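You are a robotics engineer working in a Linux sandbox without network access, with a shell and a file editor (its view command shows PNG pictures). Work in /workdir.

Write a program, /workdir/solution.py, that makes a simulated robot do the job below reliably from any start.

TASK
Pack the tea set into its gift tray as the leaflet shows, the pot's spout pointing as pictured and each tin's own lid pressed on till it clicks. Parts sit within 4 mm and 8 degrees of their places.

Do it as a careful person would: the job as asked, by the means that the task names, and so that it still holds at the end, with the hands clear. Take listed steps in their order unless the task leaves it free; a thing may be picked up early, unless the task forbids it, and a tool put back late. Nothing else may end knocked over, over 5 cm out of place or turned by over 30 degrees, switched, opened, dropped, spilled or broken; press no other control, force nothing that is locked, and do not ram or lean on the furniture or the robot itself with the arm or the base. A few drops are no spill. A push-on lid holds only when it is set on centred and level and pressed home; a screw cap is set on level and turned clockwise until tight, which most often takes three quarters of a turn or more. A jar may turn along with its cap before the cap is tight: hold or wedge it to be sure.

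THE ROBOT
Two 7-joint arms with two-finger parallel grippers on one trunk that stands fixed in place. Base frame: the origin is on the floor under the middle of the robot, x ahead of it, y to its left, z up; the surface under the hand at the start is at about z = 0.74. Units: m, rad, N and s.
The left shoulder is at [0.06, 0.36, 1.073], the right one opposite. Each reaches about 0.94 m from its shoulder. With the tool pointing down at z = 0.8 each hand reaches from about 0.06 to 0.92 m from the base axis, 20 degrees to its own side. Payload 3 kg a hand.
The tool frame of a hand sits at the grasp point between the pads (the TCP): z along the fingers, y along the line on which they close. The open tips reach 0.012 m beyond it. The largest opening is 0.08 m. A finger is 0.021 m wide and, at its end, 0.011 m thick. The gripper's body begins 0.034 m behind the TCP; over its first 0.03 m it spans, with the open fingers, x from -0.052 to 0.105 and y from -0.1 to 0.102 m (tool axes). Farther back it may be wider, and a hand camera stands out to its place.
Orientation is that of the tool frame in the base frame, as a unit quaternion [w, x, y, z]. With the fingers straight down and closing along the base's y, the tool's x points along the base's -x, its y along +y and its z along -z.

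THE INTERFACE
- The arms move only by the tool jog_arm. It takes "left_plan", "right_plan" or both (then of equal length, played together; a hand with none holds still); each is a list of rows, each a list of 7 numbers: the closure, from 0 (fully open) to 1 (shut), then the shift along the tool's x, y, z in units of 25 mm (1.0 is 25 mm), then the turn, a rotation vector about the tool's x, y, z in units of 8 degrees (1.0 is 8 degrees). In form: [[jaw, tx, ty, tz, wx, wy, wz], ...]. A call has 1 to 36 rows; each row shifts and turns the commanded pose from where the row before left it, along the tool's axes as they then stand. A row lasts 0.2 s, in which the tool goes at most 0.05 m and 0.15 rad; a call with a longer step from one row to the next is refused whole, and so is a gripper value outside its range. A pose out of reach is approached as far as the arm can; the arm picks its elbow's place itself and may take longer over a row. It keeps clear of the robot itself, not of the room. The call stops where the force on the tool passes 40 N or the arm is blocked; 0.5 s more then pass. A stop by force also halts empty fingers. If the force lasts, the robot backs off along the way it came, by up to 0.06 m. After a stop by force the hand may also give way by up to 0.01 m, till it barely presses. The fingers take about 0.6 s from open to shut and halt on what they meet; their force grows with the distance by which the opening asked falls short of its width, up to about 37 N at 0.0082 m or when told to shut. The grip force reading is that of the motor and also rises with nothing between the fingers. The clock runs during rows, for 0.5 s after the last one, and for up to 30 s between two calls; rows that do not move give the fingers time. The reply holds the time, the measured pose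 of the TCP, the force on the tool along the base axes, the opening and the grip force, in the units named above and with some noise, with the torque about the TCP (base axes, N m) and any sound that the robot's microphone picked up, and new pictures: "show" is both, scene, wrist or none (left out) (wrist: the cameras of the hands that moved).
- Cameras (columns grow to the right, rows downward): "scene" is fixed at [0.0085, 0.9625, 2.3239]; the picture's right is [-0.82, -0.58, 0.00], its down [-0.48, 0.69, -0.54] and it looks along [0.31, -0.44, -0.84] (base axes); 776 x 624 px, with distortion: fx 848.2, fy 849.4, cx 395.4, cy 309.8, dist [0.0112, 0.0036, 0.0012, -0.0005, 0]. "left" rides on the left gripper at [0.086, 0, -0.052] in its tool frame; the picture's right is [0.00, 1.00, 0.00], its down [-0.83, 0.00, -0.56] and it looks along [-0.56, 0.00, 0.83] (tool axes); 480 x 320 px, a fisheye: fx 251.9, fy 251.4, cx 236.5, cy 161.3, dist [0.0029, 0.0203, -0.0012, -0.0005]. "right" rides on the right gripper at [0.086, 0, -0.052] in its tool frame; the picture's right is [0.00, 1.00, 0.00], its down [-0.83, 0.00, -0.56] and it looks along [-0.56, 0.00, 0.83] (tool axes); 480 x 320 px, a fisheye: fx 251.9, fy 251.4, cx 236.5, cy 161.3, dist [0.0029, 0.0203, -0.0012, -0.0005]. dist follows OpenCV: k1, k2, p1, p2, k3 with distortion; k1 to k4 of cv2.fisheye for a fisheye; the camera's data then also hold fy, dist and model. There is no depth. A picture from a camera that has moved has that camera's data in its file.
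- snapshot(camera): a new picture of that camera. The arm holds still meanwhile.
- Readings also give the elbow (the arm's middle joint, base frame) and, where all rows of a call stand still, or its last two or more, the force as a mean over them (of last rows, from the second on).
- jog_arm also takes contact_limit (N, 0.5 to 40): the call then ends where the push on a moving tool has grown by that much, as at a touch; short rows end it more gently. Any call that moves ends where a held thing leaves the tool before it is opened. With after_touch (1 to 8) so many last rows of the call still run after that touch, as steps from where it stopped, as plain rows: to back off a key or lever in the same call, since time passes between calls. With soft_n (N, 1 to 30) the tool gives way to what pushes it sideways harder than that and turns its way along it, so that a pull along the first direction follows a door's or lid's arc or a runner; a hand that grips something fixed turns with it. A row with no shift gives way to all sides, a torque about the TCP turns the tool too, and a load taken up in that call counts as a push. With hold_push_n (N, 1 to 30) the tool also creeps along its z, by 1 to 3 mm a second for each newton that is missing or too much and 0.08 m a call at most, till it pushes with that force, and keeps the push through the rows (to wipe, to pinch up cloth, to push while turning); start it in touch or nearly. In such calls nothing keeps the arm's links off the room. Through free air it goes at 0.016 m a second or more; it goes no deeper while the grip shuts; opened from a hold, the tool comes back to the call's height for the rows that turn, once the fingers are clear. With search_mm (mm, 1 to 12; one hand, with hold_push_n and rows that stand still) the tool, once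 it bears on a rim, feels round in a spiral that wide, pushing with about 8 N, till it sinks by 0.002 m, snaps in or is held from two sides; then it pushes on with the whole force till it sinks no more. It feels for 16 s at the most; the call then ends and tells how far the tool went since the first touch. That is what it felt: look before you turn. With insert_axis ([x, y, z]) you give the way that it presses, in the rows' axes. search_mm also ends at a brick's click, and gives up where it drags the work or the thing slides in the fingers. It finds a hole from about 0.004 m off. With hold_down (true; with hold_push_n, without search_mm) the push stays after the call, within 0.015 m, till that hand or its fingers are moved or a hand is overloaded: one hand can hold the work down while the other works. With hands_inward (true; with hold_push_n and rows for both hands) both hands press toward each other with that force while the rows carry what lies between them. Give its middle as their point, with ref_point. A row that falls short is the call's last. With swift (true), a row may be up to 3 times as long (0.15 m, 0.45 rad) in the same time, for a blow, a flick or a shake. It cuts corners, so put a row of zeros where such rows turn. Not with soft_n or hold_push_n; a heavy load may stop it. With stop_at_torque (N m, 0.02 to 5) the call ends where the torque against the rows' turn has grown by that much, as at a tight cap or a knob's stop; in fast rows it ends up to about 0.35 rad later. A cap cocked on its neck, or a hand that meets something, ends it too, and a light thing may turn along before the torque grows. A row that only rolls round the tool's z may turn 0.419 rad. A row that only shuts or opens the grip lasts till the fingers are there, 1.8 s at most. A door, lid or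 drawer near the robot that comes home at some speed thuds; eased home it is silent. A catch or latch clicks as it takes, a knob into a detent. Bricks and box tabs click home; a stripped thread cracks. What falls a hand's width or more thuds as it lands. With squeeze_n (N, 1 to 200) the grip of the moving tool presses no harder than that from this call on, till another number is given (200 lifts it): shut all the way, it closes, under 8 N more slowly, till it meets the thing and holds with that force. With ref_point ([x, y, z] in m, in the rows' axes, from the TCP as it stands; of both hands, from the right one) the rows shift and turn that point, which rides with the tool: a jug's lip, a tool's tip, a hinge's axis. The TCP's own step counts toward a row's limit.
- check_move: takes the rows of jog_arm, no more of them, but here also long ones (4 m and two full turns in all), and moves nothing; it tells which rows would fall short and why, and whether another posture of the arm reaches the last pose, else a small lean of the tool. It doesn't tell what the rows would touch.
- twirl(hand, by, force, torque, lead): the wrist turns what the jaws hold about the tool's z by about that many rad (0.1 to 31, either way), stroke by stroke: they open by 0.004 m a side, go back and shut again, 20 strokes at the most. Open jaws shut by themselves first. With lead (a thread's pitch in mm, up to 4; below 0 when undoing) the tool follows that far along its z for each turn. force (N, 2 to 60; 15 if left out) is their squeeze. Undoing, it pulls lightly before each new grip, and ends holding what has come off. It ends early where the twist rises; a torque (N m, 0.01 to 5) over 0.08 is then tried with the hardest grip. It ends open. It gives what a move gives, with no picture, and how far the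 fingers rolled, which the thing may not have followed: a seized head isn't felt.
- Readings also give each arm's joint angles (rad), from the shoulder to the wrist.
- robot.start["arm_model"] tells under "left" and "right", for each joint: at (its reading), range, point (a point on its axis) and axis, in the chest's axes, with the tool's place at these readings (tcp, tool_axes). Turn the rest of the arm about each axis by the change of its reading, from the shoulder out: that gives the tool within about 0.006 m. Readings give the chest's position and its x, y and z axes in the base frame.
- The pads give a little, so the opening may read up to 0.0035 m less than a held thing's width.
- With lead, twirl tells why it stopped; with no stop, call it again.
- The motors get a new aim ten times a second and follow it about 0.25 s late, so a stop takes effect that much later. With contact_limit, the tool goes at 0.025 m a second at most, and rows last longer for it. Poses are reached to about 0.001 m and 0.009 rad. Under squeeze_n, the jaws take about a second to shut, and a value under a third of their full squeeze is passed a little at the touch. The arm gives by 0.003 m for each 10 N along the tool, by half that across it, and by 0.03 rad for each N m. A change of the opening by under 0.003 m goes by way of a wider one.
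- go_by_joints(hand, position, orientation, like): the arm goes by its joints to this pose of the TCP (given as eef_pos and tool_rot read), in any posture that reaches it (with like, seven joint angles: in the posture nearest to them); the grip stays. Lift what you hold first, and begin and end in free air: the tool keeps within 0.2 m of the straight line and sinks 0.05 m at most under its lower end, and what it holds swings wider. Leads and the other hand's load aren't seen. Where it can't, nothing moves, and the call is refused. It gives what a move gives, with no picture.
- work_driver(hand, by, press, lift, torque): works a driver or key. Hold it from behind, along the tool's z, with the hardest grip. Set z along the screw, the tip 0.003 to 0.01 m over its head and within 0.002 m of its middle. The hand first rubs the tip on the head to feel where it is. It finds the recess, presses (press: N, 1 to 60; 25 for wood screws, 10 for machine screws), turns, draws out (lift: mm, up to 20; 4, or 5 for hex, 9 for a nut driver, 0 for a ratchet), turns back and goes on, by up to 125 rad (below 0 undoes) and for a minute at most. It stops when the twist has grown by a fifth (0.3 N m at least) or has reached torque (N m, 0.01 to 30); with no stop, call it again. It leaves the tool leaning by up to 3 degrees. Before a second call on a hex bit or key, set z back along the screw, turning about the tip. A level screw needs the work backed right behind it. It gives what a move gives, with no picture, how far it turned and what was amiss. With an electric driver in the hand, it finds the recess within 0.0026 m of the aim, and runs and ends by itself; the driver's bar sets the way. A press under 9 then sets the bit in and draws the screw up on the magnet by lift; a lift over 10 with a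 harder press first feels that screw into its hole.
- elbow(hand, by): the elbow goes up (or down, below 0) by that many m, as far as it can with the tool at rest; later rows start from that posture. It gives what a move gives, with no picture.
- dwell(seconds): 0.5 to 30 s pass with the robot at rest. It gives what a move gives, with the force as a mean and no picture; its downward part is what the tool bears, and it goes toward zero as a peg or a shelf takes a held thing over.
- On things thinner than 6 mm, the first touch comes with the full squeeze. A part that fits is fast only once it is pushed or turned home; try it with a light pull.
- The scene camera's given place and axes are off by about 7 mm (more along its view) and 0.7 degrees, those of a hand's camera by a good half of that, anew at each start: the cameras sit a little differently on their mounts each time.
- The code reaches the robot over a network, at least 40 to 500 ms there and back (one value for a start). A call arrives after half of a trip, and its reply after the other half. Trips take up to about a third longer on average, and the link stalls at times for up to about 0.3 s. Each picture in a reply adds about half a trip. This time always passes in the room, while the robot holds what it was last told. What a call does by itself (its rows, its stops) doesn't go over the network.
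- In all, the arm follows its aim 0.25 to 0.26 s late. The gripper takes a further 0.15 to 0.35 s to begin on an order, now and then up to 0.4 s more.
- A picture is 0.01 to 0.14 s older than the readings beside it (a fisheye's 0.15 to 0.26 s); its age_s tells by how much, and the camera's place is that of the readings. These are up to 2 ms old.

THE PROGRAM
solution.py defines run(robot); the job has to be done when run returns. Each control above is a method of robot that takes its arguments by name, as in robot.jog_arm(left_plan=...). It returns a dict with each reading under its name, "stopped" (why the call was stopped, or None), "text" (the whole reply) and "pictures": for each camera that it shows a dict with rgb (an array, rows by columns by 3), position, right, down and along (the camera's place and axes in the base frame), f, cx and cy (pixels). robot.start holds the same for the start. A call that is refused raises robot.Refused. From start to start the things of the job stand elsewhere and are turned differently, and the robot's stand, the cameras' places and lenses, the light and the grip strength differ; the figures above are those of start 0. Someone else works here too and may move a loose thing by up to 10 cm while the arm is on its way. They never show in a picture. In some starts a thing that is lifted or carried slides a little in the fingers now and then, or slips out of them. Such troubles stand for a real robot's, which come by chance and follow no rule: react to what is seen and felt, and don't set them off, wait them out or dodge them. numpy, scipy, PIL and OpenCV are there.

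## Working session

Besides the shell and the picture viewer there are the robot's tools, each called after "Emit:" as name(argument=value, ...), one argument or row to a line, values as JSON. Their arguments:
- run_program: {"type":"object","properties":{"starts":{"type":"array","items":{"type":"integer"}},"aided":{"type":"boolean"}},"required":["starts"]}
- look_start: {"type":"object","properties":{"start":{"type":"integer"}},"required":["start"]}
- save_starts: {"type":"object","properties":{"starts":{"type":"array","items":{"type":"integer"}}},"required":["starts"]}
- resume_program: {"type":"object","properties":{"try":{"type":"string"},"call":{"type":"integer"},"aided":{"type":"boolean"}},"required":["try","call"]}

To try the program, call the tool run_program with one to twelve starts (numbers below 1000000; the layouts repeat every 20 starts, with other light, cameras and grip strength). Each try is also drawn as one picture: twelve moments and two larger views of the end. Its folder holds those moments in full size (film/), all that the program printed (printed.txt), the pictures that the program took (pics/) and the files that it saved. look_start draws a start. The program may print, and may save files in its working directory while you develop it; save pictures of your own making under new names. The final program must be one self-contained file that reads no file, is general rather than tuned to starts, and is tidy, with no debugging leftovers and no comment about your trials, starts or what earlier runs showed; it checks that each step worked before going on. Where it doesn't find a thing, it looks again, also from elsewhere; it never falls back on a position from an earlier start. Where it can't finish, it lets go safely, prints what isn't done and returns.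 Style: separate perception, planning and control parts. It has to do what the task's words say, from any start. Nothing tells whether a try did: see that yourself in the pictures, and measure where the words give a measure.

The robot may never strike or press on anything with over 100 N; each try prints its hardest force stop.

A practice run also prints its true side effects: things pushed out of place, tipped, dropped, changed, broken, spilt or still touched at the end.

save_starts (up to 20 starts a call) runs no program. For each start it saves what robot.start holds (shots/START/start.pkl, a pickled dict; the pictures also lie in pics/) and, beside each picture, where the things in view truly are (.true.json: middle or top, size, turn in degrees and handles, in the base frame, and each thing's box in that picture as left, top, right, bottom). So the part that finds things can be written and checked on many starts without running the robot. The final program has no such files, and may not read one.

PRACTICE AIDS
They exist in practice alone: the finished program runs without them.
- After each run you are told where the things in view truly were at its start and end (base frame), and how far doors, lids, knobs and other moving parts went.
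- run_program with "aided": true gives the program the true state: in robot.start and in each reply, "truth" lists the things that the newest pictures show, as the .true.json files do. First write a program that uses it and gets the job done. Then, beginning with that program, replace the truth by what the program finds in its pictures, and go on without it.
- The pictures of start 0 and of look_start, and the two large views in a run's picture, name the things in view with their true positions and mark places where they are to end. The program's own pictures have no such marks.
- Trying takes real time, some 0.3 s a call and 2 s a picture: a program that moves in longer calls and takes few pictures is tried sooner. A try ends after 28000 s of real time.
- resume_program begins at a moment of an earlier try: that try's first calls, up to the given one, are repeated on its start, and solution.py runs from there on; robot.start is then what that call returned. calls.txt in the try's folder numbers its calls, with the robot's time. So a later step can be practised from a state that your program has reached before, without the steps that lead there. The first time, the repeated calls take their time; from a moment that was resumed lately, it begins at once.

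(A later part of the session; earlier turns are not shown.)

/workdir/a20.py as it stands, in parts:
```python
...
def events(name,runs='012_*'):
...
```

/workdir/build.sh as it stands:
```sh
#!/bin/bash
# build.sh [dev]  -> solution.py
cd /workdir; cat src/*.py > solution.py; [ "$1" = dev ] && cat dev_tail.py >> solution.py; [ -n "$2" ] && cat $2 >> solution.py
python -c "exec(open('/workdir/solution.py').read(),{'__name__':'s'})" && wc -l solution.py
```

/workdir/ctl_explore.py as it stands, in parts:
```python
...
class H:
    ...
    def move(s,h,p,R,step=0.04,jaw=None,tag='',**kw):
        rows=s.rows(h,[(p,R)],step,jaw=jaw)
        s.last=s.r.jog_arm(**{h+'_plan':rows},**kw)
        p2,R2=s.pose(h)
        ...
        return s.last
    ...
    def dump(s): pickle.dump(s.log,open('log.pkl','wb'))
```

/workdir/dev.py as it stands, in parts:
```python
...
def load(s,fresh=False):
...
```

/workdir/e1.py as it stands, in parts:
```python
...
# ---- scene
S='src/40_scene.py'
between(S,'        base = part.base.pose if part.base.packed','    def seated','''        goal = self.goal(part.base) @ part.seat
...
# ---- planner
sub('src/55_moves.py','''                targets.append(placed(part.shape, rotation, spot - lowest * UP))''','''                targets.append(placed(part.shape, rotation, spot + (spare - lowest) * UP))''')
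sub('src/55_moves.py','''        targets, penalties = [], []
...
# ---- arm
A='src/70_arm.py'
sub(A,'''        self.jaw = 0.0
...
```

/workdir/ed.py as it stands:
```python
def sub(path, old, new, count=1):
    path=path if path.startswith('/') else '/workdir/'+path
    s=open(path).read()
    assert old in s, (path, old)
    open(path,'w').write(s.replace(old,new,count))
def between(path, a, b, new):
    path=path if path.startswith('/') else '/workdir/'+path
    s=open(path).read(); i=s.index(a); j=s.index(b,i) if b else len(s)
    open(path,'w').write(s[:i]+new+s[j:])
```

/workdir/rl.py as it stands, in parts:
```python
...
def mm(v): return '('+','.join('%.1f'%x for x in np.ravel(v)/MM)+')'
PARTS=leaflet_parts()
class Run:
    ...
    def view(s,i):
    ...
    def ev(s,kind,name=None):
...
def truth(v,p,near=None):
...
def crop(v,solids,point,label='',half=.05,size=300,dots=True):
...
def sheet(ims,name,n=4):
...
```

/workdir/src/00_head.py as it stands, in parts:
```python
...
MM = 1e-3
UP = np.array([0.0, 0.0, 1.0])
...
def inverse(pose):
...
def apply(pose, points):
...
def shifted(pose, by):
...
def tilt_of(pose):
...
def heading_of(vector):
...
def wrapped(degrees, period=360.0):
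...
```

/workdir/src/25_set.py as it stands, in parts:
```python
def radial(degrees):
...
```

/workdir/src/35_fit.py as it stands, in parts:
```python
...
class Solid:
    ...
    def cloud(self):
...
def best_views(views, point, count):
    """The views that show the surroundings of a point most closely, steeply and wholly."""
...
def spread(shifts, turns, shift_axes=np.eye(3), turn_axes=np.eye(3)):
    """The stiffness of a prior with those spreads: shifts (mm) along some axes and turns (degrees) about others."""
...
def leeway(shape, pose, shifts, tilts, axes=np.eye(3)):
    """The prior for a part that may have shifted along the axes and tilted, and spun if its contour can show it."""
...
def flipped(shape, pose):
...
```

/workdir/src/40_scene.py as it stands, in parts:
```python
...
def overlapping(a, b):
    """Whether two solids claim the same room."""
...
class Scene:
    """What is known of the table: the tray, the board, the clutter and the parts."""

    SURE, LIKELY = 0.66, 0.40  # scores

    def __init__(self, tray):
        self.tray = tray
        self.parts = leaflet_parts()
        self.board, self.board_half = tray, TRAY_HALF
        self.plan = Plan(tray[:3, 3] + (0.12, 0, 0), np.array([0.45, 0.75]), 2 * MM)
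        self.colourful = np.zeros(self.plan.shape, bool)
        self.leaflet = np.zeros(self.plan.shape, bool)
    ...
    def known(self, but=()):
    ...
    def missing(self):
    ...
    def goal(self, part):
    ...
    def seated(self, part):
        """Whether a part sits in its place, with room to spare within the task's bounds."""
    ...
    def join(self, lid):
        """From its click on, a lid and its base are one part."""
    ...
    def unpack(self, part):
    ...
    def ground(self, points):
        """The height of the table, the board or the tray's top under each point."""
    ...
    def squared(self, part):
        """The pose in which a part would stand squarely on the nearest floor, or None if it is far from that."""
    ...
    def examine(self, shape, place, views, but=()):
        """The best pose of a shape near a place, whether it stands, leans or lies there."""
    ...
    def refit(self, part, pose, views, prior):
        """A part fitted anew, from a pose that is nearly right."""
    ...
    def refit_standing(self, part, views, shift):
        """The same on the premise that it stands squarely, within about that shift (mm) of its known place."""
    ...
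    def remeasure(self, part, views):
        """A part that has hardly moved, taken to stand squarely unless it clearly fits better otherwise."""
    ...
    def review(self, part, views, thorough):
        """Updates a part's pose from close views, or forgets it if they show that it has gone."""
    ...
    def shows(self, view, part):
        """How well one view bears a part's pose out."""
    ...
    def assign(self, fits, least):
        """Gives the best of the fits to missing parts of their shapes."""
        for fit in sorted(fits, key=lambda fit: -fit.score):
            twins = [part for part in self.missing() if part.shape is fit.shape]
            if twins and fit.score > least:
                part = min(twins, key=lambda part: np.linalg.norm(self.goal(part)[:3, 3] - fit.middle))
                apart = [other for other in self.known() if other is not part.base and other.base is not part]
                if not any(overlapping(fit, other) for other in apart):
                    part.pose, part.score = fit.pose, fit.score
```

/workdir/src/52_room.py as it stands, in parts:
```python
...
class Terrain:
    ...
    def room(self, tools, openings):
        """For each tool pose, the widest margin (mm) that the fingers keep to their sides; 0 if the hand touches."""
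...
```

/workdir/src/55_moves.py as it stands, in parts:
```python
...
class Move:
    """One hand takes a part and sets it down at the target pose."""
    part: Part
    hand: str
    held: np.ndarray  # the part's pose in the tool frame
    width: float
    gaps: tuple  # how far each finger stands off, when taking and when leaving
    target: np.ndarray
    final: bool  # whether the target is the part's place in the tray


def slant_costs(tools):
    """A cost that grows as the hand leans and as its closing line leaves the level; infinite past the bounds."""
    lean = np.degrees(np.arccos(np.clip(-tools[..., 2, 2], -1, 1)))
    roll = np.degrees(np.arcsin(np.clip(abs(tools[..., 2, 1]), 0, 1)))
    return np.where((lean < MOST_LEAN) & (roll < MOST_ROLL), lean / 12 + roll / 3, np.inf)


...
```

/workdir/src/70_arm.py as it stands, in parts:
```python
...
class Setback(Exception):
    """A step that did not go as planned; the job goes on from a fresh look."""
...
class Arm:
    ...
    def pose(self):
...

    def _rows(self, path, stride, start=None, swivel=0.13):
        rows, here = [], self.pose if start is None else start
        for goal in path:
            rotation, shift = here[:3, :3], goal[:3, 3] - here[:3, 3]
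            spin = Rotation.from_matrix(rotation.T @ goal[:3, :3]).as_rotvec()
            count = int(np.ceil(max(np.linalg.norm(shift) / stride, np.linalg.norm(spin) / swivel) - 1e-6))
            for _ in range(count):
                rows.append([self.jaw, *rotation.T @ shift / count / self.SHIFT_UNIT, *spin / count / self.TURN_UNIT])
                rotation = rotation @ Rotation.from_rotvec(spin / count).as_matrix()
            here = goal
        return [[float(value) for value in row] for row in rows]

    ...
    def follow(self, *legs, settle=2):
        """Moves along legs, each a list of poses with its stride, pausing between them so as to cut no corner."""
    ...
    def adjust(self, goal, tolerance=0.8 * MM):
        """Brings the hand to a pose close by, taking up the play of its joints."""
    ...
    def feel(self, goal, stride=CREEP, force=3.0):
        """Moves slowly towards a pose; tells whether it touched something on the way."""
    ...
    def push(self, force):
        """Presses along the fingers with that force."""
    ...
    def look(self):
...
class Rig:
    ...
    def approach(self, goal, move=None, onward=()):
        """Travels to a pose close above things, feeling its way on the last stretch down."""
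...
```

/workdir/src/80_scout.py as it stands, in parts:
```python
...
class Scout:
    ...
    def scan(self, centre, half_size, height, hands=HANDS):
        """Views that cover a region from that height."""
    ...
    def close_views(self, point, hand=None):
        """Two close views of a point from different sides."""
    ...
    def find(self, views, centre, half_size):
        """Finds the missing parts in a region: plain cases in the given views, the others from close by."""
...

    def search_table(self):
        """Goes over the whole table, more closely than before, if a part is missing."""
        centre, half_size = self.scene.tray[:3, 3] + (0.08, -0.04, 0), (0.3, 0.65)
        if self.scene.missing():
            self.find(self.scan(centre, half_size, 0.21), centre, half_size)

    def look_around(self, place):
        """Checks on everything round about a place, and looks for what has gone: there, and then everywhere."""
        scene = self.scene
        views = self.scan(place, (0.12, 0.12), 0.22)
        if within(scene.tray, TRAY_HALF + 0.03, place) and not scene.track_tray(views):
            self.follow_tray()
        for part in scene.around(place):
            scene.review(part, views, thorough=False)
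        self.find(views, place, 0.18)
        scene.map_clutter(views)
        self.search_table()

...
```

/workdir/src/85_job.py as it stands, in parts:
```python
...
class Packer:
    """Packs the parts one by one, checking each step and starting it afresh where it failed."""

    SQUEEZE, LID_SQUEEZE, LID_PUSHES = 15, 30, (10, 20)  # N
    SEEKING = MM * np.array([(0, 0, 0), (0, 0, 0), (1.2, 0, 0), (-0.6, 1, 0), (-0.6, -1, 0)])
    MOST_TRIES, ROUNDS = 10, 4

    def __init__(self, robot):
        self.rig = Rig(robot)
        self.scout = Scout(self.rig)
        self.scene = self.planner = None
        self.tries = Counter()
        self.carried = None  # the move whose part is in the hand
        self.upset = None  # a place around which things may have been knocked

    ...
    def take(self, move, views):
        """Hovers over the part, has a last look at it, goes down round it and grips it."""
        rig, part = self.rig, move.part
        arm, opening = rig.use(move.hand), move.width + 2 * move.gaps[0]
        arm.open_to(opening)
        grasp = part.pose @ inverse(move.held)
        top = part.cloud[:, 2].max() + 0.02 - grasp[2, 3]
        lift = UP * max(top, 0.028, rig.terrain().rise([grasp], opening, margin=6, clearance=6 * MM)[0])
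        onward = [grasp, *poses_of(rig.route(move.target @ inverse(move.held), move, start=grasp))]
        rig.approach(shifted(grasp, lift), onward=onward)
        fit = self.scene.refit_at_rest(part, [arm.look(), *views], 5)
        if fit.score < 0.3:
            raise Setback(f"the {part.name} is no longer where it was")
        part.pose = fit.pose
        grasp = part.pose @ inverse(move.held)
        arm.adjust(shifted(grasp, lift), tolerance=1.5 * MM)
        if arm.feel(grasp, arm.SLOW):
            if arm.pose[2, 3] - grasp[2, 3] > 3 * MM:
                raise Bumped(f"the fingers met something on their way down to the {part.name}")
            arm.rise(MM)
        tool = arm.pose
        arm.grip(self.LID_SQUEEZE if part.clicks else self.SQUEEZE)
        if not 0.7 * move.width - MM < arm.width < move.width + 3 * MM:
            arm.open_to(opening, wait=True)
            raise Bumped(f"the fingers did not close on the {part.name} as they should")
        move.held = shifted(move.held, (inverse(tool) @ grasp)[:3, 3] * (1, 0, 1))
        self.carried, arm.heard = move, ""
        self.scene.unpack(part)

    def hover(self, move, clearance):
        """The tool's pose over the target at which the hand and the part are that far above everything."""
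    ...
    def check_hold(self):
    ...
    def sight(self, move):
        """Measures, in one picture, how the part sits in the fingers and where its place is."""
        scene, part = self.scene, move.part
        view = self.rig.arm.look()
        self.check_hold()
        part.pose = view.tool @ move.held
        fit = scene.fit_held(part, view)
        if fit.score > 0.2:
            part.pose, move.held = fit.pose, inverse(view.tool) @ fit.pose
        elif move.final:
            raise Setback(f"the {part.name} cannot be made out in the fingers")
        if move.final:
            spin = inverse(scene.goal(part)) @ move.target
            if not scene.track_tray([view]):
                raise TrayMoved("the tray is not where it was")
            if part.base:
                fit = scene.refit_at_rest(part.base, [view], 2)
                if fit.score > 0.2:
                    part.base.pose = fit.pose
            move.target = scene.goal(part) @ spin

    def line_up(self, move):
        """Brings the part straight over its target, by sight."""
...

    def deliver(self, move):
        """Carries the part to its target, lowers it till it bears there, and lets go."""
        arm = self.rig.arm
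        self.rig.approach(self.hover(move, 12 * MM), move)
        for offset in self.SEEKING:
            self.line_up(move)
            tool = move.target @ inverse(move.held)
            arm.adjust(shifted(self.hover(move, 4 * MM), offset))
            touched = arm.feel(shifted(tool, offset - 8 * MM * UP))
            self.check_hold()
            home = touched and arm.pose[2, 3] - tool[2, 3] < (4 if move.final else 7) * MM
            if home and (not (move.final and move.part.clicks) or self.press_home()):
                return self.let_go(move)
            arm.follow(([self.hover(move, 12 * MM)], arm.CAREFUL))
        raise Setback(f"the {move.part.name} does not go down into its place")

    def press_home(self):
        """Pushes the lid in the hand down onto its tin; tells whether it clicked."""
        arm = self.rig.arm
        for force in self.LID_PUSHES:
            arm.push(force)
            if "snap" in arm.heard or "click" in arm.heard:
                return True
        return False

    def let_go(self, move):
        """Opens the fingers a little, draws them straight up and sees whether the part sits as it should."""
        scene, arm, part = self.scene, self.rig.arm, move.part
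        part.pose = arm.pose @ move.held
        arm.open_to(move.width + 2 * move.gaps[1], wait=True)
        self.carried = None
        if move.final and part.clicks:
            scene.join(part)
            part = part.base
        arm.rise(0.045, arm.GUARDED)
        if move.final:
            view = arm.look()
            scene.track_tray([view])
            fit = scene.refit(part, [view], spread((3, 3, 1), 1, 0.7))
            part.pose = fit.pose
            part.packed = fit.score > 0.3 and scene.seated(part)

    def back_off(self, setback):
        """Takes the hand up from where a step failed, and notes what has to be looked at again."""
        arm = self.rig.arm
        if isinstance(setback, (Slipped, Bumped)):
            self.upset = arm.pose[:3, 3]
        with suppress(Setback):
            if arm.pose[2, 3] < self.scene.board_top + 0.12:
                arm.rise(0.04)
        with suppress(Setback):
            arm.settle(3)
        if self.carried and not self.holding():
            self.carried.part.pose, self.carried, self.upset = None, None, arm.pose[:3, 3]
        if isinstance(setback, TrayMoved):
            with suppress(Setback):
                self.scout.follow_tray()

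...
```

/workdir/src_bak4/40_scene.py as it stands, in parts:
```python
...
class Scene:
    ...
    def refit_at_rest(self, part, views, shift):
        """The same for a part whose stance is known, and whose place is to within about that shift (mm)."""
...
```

```bash
cd /workdir; cat > e2.py <<'E'
from ed import *
J='src/85_job.py'
sub(J,'''    SEEKING = MM * np.array([(0, 0, 0), (0, 0, 0), (1.2, 0, 0), (-0.6, 1, 0), (-0.6, -1, 0)])
''','''    SEEKING = np.concatenate([np.zeros((2, 3)),  # the offsets at which a part is tried in its place, one after another
                              1.3 * MM * radial([180, 60, 300, 0, 120, 240]),
                              2.4 * MM * radial([150, 30, 270, 330, 90, 210])])
''')
sub(J,'''        self.upset = None  #''','''        self.gripped = None  # that part's pose in the tool frame as the fingers closed
        self.doubted = set()  # parts that were hard to make out from right above
        self.upset = None  #''')
sub(J,'''        fit = self.scene.refit_at_rest(part, [arm.look(), *views], 5)
        if fit.score < 0.3:
            raise Setback(f"the {part.name} is no longer where it was")
        part.pose = fit.pose
        grasp''','''        self.confirm(part, arm.look(), views)
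        grasp''')
sub(J,'''        self.carried, arm.heard = move, ""
        self.scene.unpack(part)
''','''        self.carried, self.gripped, arm.heard = move, move.held, ""
        self.scene.unpack(part)

    def confirm(self, part, view, earlier_views):
        """Makes sure that a part is still there, and measures it once more."""
        part.pose = self.scene.remeasure(part, [view, *earlier_views]).pose
        if self.scene.shows(view, part) < (0.12 if part in self.doubted else 0.3):
            self.doubted.add(part)
            raise Setback(f"the {part.name} may no longer be where it was")
        self.doubted.discard(part)
''')
sub(J,'part.pose = view.tool @ move.held\n        fit = scene.fit_held','part.pose = view.tool @ self.gripped\n        fit = scene.fit_held')
sub(J,'scene.refit_at_rest(part.base, [view], 2)','scene.refit_standing(part.base, [view], 2)')
between(J,'    def deliver(self','    def let_go','''    def deliver(self, move):
        """Carries the part to its target, feels for its place there, and lets go."""
        arm, part = self.rig.arm, move.part
        self.rig.approach(self.hover(move, 12 * MM), move)
        for offset in self.SEEKING if move.final else self.SEEKING[:1]:
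            self.line_up(move)
            if self.lower(move, offset) and (not move.snaps or self.press_home()):
                return self.let_go(move)
            arm.follow(([self.hover(move, 12 * MM)], arm.CAREFUL))
        if move.snaps:  # a lid that goes on nowhere is taken to be upside down
            move.held, self.gripped = (flipped(part.shape, pose) for pose in (move.held, self.gripped))
        raise Setback(f"the {part.name} does not go down into its place")

    def lower(self, move, offset):
        """Lowers the part till it bears on something; tells whether that is at about the height of its target."""
        arm = self.rig.arm
        tool = move.target @ inverse(move.held)
        above, below = (4 * MM, 8 * MM) if move.final else (12 * MM, 20 * MM)
        arm.adjust(shifted(self.hover(move, 4 * MM), offset))
        touched = arm.feel(shifted(tool, offset - below * UP))
        self.check_hold()
        return arm.heard_click() or touched and arm.pose[2, 3] - tool[2, 3] < above

    def press_home(self):
        """Pushes the lid in the hand down onto its tin; tells whether it clicked."""
        arm = self.rig.arm
        for force in self.LID_PUSHES:
            arm.push(force)
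            if arm.heard_click():
                return True
        return False

''')
sub(J,'if move.final and part.clicks:','if move.snaps:')
sub(J,'scene.refit(part, [view], spread((3, 3, 1), 1, 0.7))','scene.remeasure(part, [view])')
sub(J,'''        with suppress(Setback):
            if arm.pose[2, 3] < self.scene.board_top + 0.12:
''','''        with suppress(Setback):
            if self.carried and self.carried.snaps and arm.heard_click():
                self.let_go(self.carried)
            elif arm.pose[2, 3] < self.scene.board_top + 0.12:
''')
sub('src/55_moves.py','''in the tray


def slant_costs''','''in the tray

    @property
    def snaps(self):
        """Whether the move is to end with the click of a lid."""
        return self.final and self.part.clicks


def slant_costs''')
sub('src/70_arm.py','''    def _rows(self''','''    def heard_click(self):
        return "snap" in self.heard or "click" in self.heard

    def _rows(self''')
between('src/80_scout.py','    def search_table','    def look_around','''    def search_table(self):
        """Looks for what is missing: for a lid on its own pot or tin, and then closely all over the table."""
        scene = self.scene
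        for lid in [part for part in scene.missing() if part.base and part.base.packed]:
            place = scene.goal(lid)[:3, 3]
            if views := self.close_views(place):
                scene.assign([scene.examine(lid.shape, place, views)], 0.5)
        centre, half_size = scene.tray[:3, 3] + (0.08, -0.04, 0), (0.3, 0.65)
        if scene.missing():
            self.find(self.scan(centre, half_size, 0.21), centre, half_size)

''')
E
python e2.py; ./build.sh
cat > a32.py <<'E'
# lid false positives on open bases; true positives on closed ones
from rl import *
import multiprocessing as mp
def work(d):
    r=Run(d[5:]); out=[]; done=set()
    for e in r.ev('review'):
        name=e['state']['names'][e['part']]
        if not(name=='pot' or name.endswith('tin') and not name.startswith('lid')) or e['pose'] is None or tilt_of(e['pose'])>4: continue
        sc=r.scene(e['state']); p=sc.parts[e['part']]; closed=p.packed
        if (name,closed) in done or not(closed or e['kw'].get('thorough')): continue
        vs=best_views([r.view(i) for i in e['views']],p.middle,3)
        if len(vs)<2: continue
        done.add((name,closed)); p.pose=e['pose']; p.pose=sc.squared(p) if sc.squared(p) is not None else p.pose
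        lid=next(q for q in PARTS if q.name=='lid of the '+name); p.shape=next(q for q in PARTS if q.name==name).shape
        sc.parts=[q for q in sc.parts if q.name!=lid.name]
        top=p.cloud[:,2].max()-6.5*MM; g=float(sc.ground(p.middle)); sc.floors=lambda *a,**k:[g,top]
        f=sc.examine(lid.shape,p.pose[:3,3]+.036*UP,vs)
        out.append((name,closed,d[-3:],f.score,None if f.pose is None else (tilt_of(f.pose),(f.pose[:3,3]-p.pose[:3,3])/MM)))
    return out
if __name__=='__main__':
    with mp.Pool(2) as P: out=sum(P.map(work,sorted(glob.glob('runs/012_*'))[:8],1),[])
    for n in sorted({o[:2] for o in out}): print(n,' '.join('%.2f'%o[3]+('' if o[4] is None else '(t%.0f z%.0f)'%(o[4][0],o[4][1][2])) for o in out if o[:2]==n))
E
time python a32.py
```

```text
2389 solution.py
('black tin', False) 0.31(t71 z14) 0.53(t27 z11) 0.43(t32 z7) 0.34(t63 z22) 0.46(t21 z2) 0.52(t27 z8)
('black tin', np.True_) 0.77(t0 z34) 0.80(t0 z34) 0.00 0.73(t0 z33) 0.75(t0 z34) 0.80(t0 z34) 0.84(t0 z34) 0.81(t0 z35)
('green tin', False) 0.30(t71 z13) 0.30(t85 z15) 0.23(t66 z13) 0.31(t79 z14) 0.00 0.31(t90 z21) 0.20(t0 z20) 0.13(t84 z16)
('green tin', np.True_) 0.92(t0 z34) 0.89(t0 z34) 0.19(t103 z25) 0.87(t0 z34) 0.89(t0 z34) 0.90(t0 z34) 0.90(t0 z34) 0.90(t0 z35)
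('pot', False) 0.42(t20 z30) 0.42(t23 z29) 0.41(t18 z34) 0.33(t114 z47) 0.42(t19 z31) 0.42(t18 z31) 0.37(t94 z44) 0.42(t17 z29)
('pot', np.True_) 0.68(t0 z35) 0.76(t0 z36) 0.67(t0 z35) 0.75(t12 z38) 0.70(t0 z35) 0.69(t0 z35) 0.75(t0 z36) 0.70(t0 z36)
('red tin', False) 0.20(t111 z16) 0.24(t98 z17) 0.36(t76 z16) 0.33(t87 z19) 0.00 0.33(t69 z13) 0.27(t71 z15) 0.25(t19 z5)
('red tin', np.True_) 0.85(t0 z35) 0.83(t0 z35) 0.29(t130 z31) 0.84(t0 z34) 0.83(t0 z35) 0.83(t0 z35) 0.83(t0 z35) 0.82(t0 z35)
real	0m53.444s
user	1m41.306s
sys	0m1.227s
```

```bash
cd /workdir; cat > e3.py <<'E'
from ed import *
S='src/40_scene.py'
sub(S,'SURE, LIKELY = 0.66, 0.40  # scores','SURE, CLEAR, LIKELY = 0.66, 0.58, 0.40  # scores')
between(S,'                apart = [other','','''                touched = [other for other in self.known() if overlapping(fit, other)]
                if all(fit.score > self.CLEAR and (other is part.base or other.base is part) for other in touched):
                    part.pose, part.score = fit.pose, fit.score
''')
sub(S,'"""Gives the best of the fits to missing parts of their shapes."""','"""Gives the best of the fits to missing parts of their shapes; only a lid and its base may share room."""')
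sub('src/80_scout.py','place, views)], 0.5)','place, views)], scene.CLEAR)')
E
python e3.py; ./build.sh
cat > a33.py <<'E'
# replay hover/after-release/final reviews with the present code
from rl import *
import multiprocessing as mp, sys
def work(d):
    r=Run(d[5:]); out=[]; seen={}; prev=None
    for i,e in enumerate(r.events):
        if e['kind'] not in('refit','review'): continue
        name=e['state']['names'][e['part']]; sc=r.scene(e['state']); p=sc.parts[e['part']]
        if e['kind']=='refit':
            nxt=r.events[i+1:i+3]
            if any(x['kind']=='review' and x['views'][0] in e['views'] for x in nxt) : continue
            kind='hover' if len(e['views'])>1 else 'base' if r.events[i-2]['kind']=='held' and r.events[i-2]['views']==e['views'] else 'release'
        else: kind='final' if p.packed and not e['kw'].get('thorough') else 'thorough' if e['kw'].get('thorough') else None
        if kind in(None,'base') or kind not in sys.argv[1:]: continue
        seen[name,kind]=seen.get((name,kind),0)+1
        if seen[name,kind]>2: continue
        vs=[r.view(k) for k in e['views']]; t=truth(vs[0],p); before=p.pose
        if kind in('hover','release'):
            sq=sc.refit_standing(p,vs,5); lo=sc.refit(p,p.pose,vs,leeway(p.shape,p.pose,5,6)); f=sc.remeasure(p,vs); p.pose=f.pose; s=sc.shows(vs[0],p); extra=(sq.score,lo.score)
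        else:
            sc.review(p,vs,kind=='thorough'); s=p.score; extra=(0,0)
        if p.pose is None: out.append(dict(run=d[-3:],kind=kind,name=name,v=vs[0].id,gone=True,t=t,s=s)); continue
        out.append(dict(run=d[-3:],kind=kind,name=name,v=vs[0].id,gone=False,t=t,s=s,extra=extra,seated=sc.seated(p),tilt=tilt_of(p.pose),pose=p.pose,middle=p.middle,period=p.shape.period,old=e['pose'],oldmid=None if e['pose'] is None else apply(e['pose'],p.shape.centre),miss=inverse(sc.goal(p))@p.pose))
    return out
if __name__=='__main__':
    with mp.Pool(2) as P: out=sum(P.map(work,sorted(glob.glob('runs/012_*')),1),[])
    pickle.dump(out,open('cache/re_%s.pkl'%'_'.join(sys.argv[1:]),'wb'))
    for kind in sys.argv[1:]:
        O=[o for o in out if o['kind']==kind]; print('==',kind,len(O),'score pct',np.percentile([o['s'] for o in O],[1,5,25,50]))
        G=[o for o in O if not o['gone'] and o['t'] and np.linalg.norm(o['middle']-o['t']['centre'])<.03]
        for lab,key in(('new','middle'),('old','oldmid')):
            E=np.array([(o[key]-o['t']['centre'])/MM for o in G if o[key] is not None]); print('  ',lab,'xy',np.percentile(np.hypot(*E[:,:2].T),[50,90,99]),'z',np.percentile(abs(E[:,2]),[50,90,99]))
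        for o in O:
            t=o['t']; tt=t.get('tilt',0) if t else None
            if o['gone']: print('  GONE',o['run'],o['name'],o['v'],'%.2f'%o['s']); continue
            yaw=wrapped(heading_of(o['pose'][:3,0])-t['yaw'],o['period']) if t and o['period'] and tt<10 else 0
            bad=(kind in('final','release') and np.linalg.norm(o['miss'][:3,3])<.03 and not o['seated']) or (t and (abs(o['tilt']-tt)>5 or abs(yaw)>5)) or o['s']<.3
            if bad: print('  ',o['run'],o['name'],'v%d %.2f'%(o['v'],o['s']),np.round(o['extra'],2),'seated',o['seated'],mm(o['miss'][:3,3]) if np.linalg.norm(o['miss'][:3,3])<.03 else '','tilt %.0f/%s'%(o['tilt'],tt),'yaw %.0f'%yaw,mm(o['middle']-t['centre']) if t else '')
E
time python a33.py final release
```

```text
2389 solution.py
== final 335 score pct [0.44 0.5  0.6  0.73]
   new xy [1.35 2.31 3.8 ] z [0.83 2.76 4.62]
   old xy [1.26 2.21 3.59] z [1.04 2.95 4.54]
   101 jug v208 0.42 [0 0] seated False (-1.3,-0.9,-0.0) tilt 0/0 yaw 5 (-0.6,0.6,1.4)
   101 tortoise v208 0.55 [0 0] seated False (0.6,0.9,0.0) tilt 0/0 yaw 0 (1.1,0.3,1.4)
   101 jug v216 0.44 [0 0] seated False (-1.3,-1.1,-0.0) tilt 0/0 yaw 6 (-0.8,0.6,1.6)
   101 tortoise v216 0.57 [0 0] seated False (0.8,0.5,0.0) tilt 0/0 yaw 1 (0.7,0.1,1.6)
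   102 pot v134 0.70 [0 0] seated False (2.7,-3.8,2.1) tilt 7/0 yaw -1 (-2.0,-0.5,2.7)
   102 pot v142 0.70 [0 0] seated False (2.5,-4.3,2.2) tilt 7/0 yaw -1 (-2.3,-0.3,2.7)
   109 pot v402 0.71 [0 0] seated True (0.5,-2.5,1.5) tilt 5/0 yaw -0 (-2.0,-0.5,1.8)
   110 pot v164 0.72 [0 0] seated False (0.4,-2.0,1.8) tilt 7/0 yaw 0 (-1.9,-0.3,2.4)
   110 lid of the pot v164 0.77 [0 0] seated False (-4.4,0.7,2.3) tilt 12/12 yaw 0 (-1.1,-0.0,0.0)
   110 pot v175 0.73 [0 0] seated False (0.3,-2.2,1.9) tilt 7/0 yaw 0 (-1.9,-0.3,2.6)
   110 lid of the pot v175 0.77 [0 0] seated False (-4.5,0.6,2.2) tilt 12/12 yaw 0 (-1.0,-0.1,-0.0)
   112 pot v180 0.70 [0 0] seated True (-0.2,-3.2,1.8) tilt 5/0 yaw -1 (-1.8,0.1,2.0)
   113 pot v180 0.70 [0 0] seated False (2.9,-4.7,1.5) tilt 6/0 yaw -0 (-2.6,-0.2,1.7)
   113 pot v188 0.70 [0 0] seated True (2.7,-4.6,1.9) tilt 6/0 yaw -0 (-2.9,-0.3,2.2)
   114 jug v149 0.51 [0 0] seated False (0.9,0.4,-0.0) tilt 0/0 yaw 1 (-0.3,-0.4,0.5)
   114 tortoise v149 0.56 [0 0] seated False (1.0,-0.1,0.0) tilt 0/0 yaw -2 (1.0,-0.4,0.5)
   114 pot v151 0.69 [0 0] seated True (2.5,-2.7,1.8) tilt 6/0 yaw -0 (-1.3,-0.7,1.7)
   114 jug v157 0.47 [0 0] seated False (1.0,0.5,-0.0) tilt 0/0 yaw 2 (-0.3,-0.5,0.6)
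   114 tortoise v157 0.55 [0 0] seated False (1.0,0.0,0.0) tilt 0/0 yaw -1 (1.1,-0.5,0.6)
   114 pot v159 0.70 [0 0] seated True (2.6,-2.6,1.9) tilt 6/0 yaw -0 (-1.5,-0.8,1.8)
   115 pot v145 0.70 [0 0] seated False (3.2,-4.2,2.2) tilt 7/1 yaw -1 (-2.1,-0.4,2.6)
   115 pot v153 0.70 [0 0] seated False (3.1,-4.2,2.4) tilt 7/1 yaw -0 (-2.4,-0.3,2.7)
   117 pot v146 0.73 [0 0] seated False (2.5,-2.3,1.6) tilt 6/0 yaw 0 (-1.9,-2.0,1.3)
   117 lid of the pot v146 0.68 [0 0] seated False (-1.7,4.0,-0.4) tilt 3/0 yaw 0 (0.9,-0.9,-0.4)
   117 pot v320 0.70 [0 0] seated False (2.0,-3.5,2.4) tilt 7/0 yaw -0 (-2.1,-0.7,2.3)
   118 pot v164 0.70 [0 0] seated False (2.5,-4.0,2.2) tilt 7/0 yaw -1 (-2.0,-0.1,2.4)
   118 pot v172 0.70 [0 0] seated True (2.3,-3.7,2.3) tilt 6/0 yaw -1 (-2.2,0.0,2.5)
== release 210 score pct [0.26 0.41 0.52 0.62]
   new xy [1.01 1.79 4.53] z [0.42 3.15 5.45]
   old xy [0.97 2.09 5.35] z [0.86 3.52 5.51]
   101 jug v121 0.24 [0.24 0.25] seated True (-1.4,-0.9,-0.0) tilt 0/0 yaw -1 (0.0,0.9,0.3)
   101 tortoise v169 0.18 [0.18 0.2 ] seated False (-1.5,1.3,0.0) tilt 0/0 yaw -6 (23.7,3.1,-11.1)
   101 tortoise v174 0.62 [0.62 0.61] seated True (1.2,0.4,0.0) tilt 0/0 yaw -9 (1.0,0.2,0.6)
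   109 jug v49 0.26 [0.26 0.27] seated True (0.1,-1.2,-0.0) tilt 0/0 yaw 1 (-0.7,-0.6,0.1)
   109 black tin v75 0.53 [0.53 0.54] seated False (2.0,1.8,0.0) tilt 0/0 yaw 0 (0.1,0.4,0.8)
   109 green tin v256 0.73 [0.65 0.73] seated False (-7.5,0.3,-2.9) tilt 9/0 yaw -0 (-0.2,4.6,0.6)
   110 lid of the pot v41 0.56 [0.47 0.56] seated False (-0.7,0.1,0.9) tilt 8/13 yaw 0 (0.1,-2.7,-1.6)
   110 black tin v102 0.64 [0.53 0.64] seated False (-8.0,1.4,-3.8) tilt 10/0 yaw 0 (-0.3,3.4,0.1)
   110 scoop v112 0.78 [0.6  0.78] seated False (3.4,0.0,3.5) tilt 4/3 yaw -0 (-0.6,-1.0,0.6)
   112 jug v52 0.29 [0.29 0.31] seated True (0.2,-2.0,-0.0) tilt 0/0 yaw 1 (-0.6,-0.1,0.7)
   112 cup 4 (blue) v135 0.70 [0.44 0.7 ] seated False (5.2,-1.4,1.0) tilt 15/16 yaw 0 (0.8,2.4,-1.7)
   114 jug v57 0.42 [0.42 0.45] seated False (1.2,0.4,-0.0) tilt 0/0 yaw 1 (0.5,-0.9,0.1)
   114 scoop v101 0.75 [0.7  0.75] seated False (1.6,0.7,3.4) tilt 2/3 yaw -0 (0.0,-1.3,-0.1)
   114 scoop v106 0.74 [0.74 0.78] seated False (-0.1,1.7,5.0) tilt 0/3 yaw 0 (0.1,0.4,1.3)
   114 tortoise v116 0.67 [0.67 0.66] seated False (0.9,0.3,0.0) tilt 0/0 yaw 1 (1.2,-0.4,0.1)
   116 tortoise v140 0.68 [0.68 0.66] seated True (-0.6,-0.1,0.0) tilt 0/0 yaw -6 (0.8,0.5,-0.4)
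   117 lid of the pot v43 0.69 [0.58 0.69] seated False (2.0,-0.6,-3.6) tilt 2/0 yaw 0 (-1.8,-4.4,-3.6)
   117 scoop v130 0.74 [0.67 0.74] seated False (1.7,1.1,3.7) tilt 3/3 yaw -0 (-0.0,-0.7,0.1)
   117 tortoise v141 0.33 [0.2  0.33] seated False (1.9,-3.9,-4.8) tilt 3/68 yaw 0 (0.9,4.0,-12.0)
   118 lid of the pot v51 0.49 [0.41 0.49] seated True (3.5,-1.0,2.6) tilt 5/0 yaw 0 (-0.9,0.2,2.4)
   119 lid of the pot v41 0.47 [0.4  0.47] seated False (-1.4,0.3,-0.9) tilt 6/1 yaw 0 (1.0,-0.3,-0.7)
   119 jug v46 0.65 [0.65 0.66] seated False (0.2,0.8,0.0) tilt 0/0 yaw 1 (0.0,1.3,0.5)
real	9m10.137s
user	17m17.854s
sys	0m4.588s
```

```bash
cd /workdir; cat > a34.py <<'E'
from rl import *
ims=[]
for run,vi in(('115',145),('102',134)):
    r=Run('012_start'+run); e=next(e for e in r.ev('review','pot') if e['views'][0]==vi and e['state']['names'][e['part']]=='pot')
    sc=r.scene(e['state']); p=sc.parts[e['part']]; vs=best_views([r.view(k) for k in e['views']],p.middle,3)
    sq=sc.refit_standing(p,vs,5); lo=sc.refit(p,p.pose,vs,leeway(p.shape,p.pose,5,6))
    for v in vs:
        for f in(sq,lo): ims.append(crop(v,[f],p.middle,'%s %.2f t%.0f'%(run,f.score,tilt_of(f.pose)),half=.055,size=400))
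sheet(ims,'a.png')
O=pickle.load(open('cache/re_final_release.pkl','rb'))
for o in O:
    if o['name']=='scoop' and not o['gone']: print(o['run'],o['kind'],o['v'],np.round(o['extra'],2),mm(o['miss'][:3,3]),'pitch %.1f roll %.1f'%tuple(np.degrees(o['miss'][2,:2])),o['t'] and (o['t'].get('tilt'),o['t']['centre'][2]))
E
python a34.py
```

```text
101 release 163 [0.78 0.79] (-0.3,0.6,0.0) pitch -0.0 roll -0.0 (0, 0.772)
101 final 206 [0 0] (0.3,0.5,0.0) pitch -0.0 roll -0.0 (0, 0.772)
101 final 214 [0 0] (0.3,0.3,-0.0) pitch -0.0 roll -0.0 (0, 0.772)
102 release 94 [0.69 0.68] (-0.5,-0.0,0.0) pitch -0.0 roll 0.0 (0, 0.772)
102 final 130 [0 0] (0.1,-0.0,-0.0) pitch -0.0 roll -0.0 (0, 0.772)
102 final 138 [0 0] (0.1,-0.2,-0.0) pitch -0.0 roll -0.0 (0, 0.772)
109 release 284 [0.75 0.76] (-0.3,1.2,0.0) pitch 0.0 roll -0.0 (0, 0.772)
109 final 320 [0 0] (-1.0,1.1,0.0) pitch -0.0 roll -0.0 (0, 0.772)
109 final 398 [0 0] (-0.9,1.4,-0.0) pitch -0.0 roll 0.0 (0, 0.772)
110 release 112 [0.6  0.78] (3.4,0.0,3.5) pitch -4.3 roll -1.0 (3, 0.775)
110 release 117 [0.74 0.73] (-2.1,-0.6,0.0) pitch -0.0 roll -0.0 (0, 0.772)
110 final 160 [0 0] (-1.7,-0.7,0.0) pitch -0.0 roll -0.0 (0, 0.772)
110 final 171 [0 0] (-1.5,-0.5,0.0) pitch -0.0 roll -0.0 (0, 0.772)
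112 release 109 [0.7  0.72] (-0.3,-0.7,0.0) pitch 0.0 roll 0.0 (0, 0.772)
112 final 152 [0 0] (-0.9,-0.4,0.0) pitch -0.0 roll 0.0 (0, 0.772)
112 final 176 [0 0] (-1.2,-0.5,0.0) pitch -0.0 roll -0.0 (0, 0.772)
113 release 139 [0.68 0.68] (-1.1,0.1,0.0) pitch -0.0 roll 0.0 (0, 0.772)
113 final 176 [0 0] (-0.7,0.2,-0.0) pitch -0.0 roll 0.0 (0, 0.772)
113 final 184 [0 0] (-0.6,0.2,-0.0) pitch -0.0 roll 0.0 (0, 0.772)
114 release 101 [0.7  0.75] (1.6,0.7,3.4) pitch -1.9 roll 0.4 (3, 0.775)
114 release 106 [0.74 0.78] (-0.1,1.7,5.0) pitch -0.0 roll -0.0 (3, 0.775)
114 final 147 [0 0] (-0.3,1.8,0.0) pitch -0.0 roll -0.0 (0, 0.772)
114 final 155 [0 0] (0.0,1.6,-0.0) pitch -0.0 roll -0.0 (0, 0.772)
115 release 105 [0.44 0.65] (0.6,-0.2,0.5) pitch 0.9 roll -0.3 (0, 0.772)
115 final 141 [0 0] (0.1,-0.1,-0.0) pitch -0.0 roll -0.0 (0, 0.772)
115 final 149 [0 0] (0.2,0.0,-1.0) pitch -0.4 roll -1.0 (0, 0.772)
116 release 125 [0.72 0.73] (0.6,-0.5,0.0) pitch 0.0 roll -0.0 (0, 0.772)
116 final 171 [0 0] (0.0,-0.2,-0.0) pitch -0.0 roll 0.0 (0, 0.772)
116 final 179 [0 0] (0.1,-0.4,-1.6) pitch -0.1 roll -0.1 (0, 0.772)
117 release 130 [0.67 0.74] (1.7,1.1,3.7) pitch -2.1 roll -1.7 (3, 0.775)
117 release 135 [0.72 0.71] (-1.8,0.8,0.0) pitch -0.0 roll -0.0 (0, 0.772)
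117 final 146 [0 0] (-0.4,0.9,-0.0) pitch 0.0 roll 0.0 (0, 0.772)
117 final 316 [0 0] (-0.9,0.7,-0.0) pitch -0.0 roll -0.0 (0, 0.772)
118 release 105 [0.76 0.74] (-2.0,0.7,0.0) pitch -0.0 roll 0.0 (0, 0.772)
118 final 160 [0 0] (-1.9,0.4,-0.0) pitch -0.0 roll -0.0 (0, 0.772)
118 final 168 [0 0] (-1.6,0.4,-0.0) pitch -0.0 roll -0.0 (0, 0.772)
119 release 98 [0.71 0.74] (0.9,-0.1,0.0) pitch 0.0 roll 0.0 (0, 0.772)
119 final 134 [0 0] (0.2,-0.4,0.0) pitch -0.0 roll -0.0 (0, 0.772)
119 final 142 [0 0] (0.3,-0.5,-0.0) pitch -0.0 roll 0.0 (0, 0.772)
```

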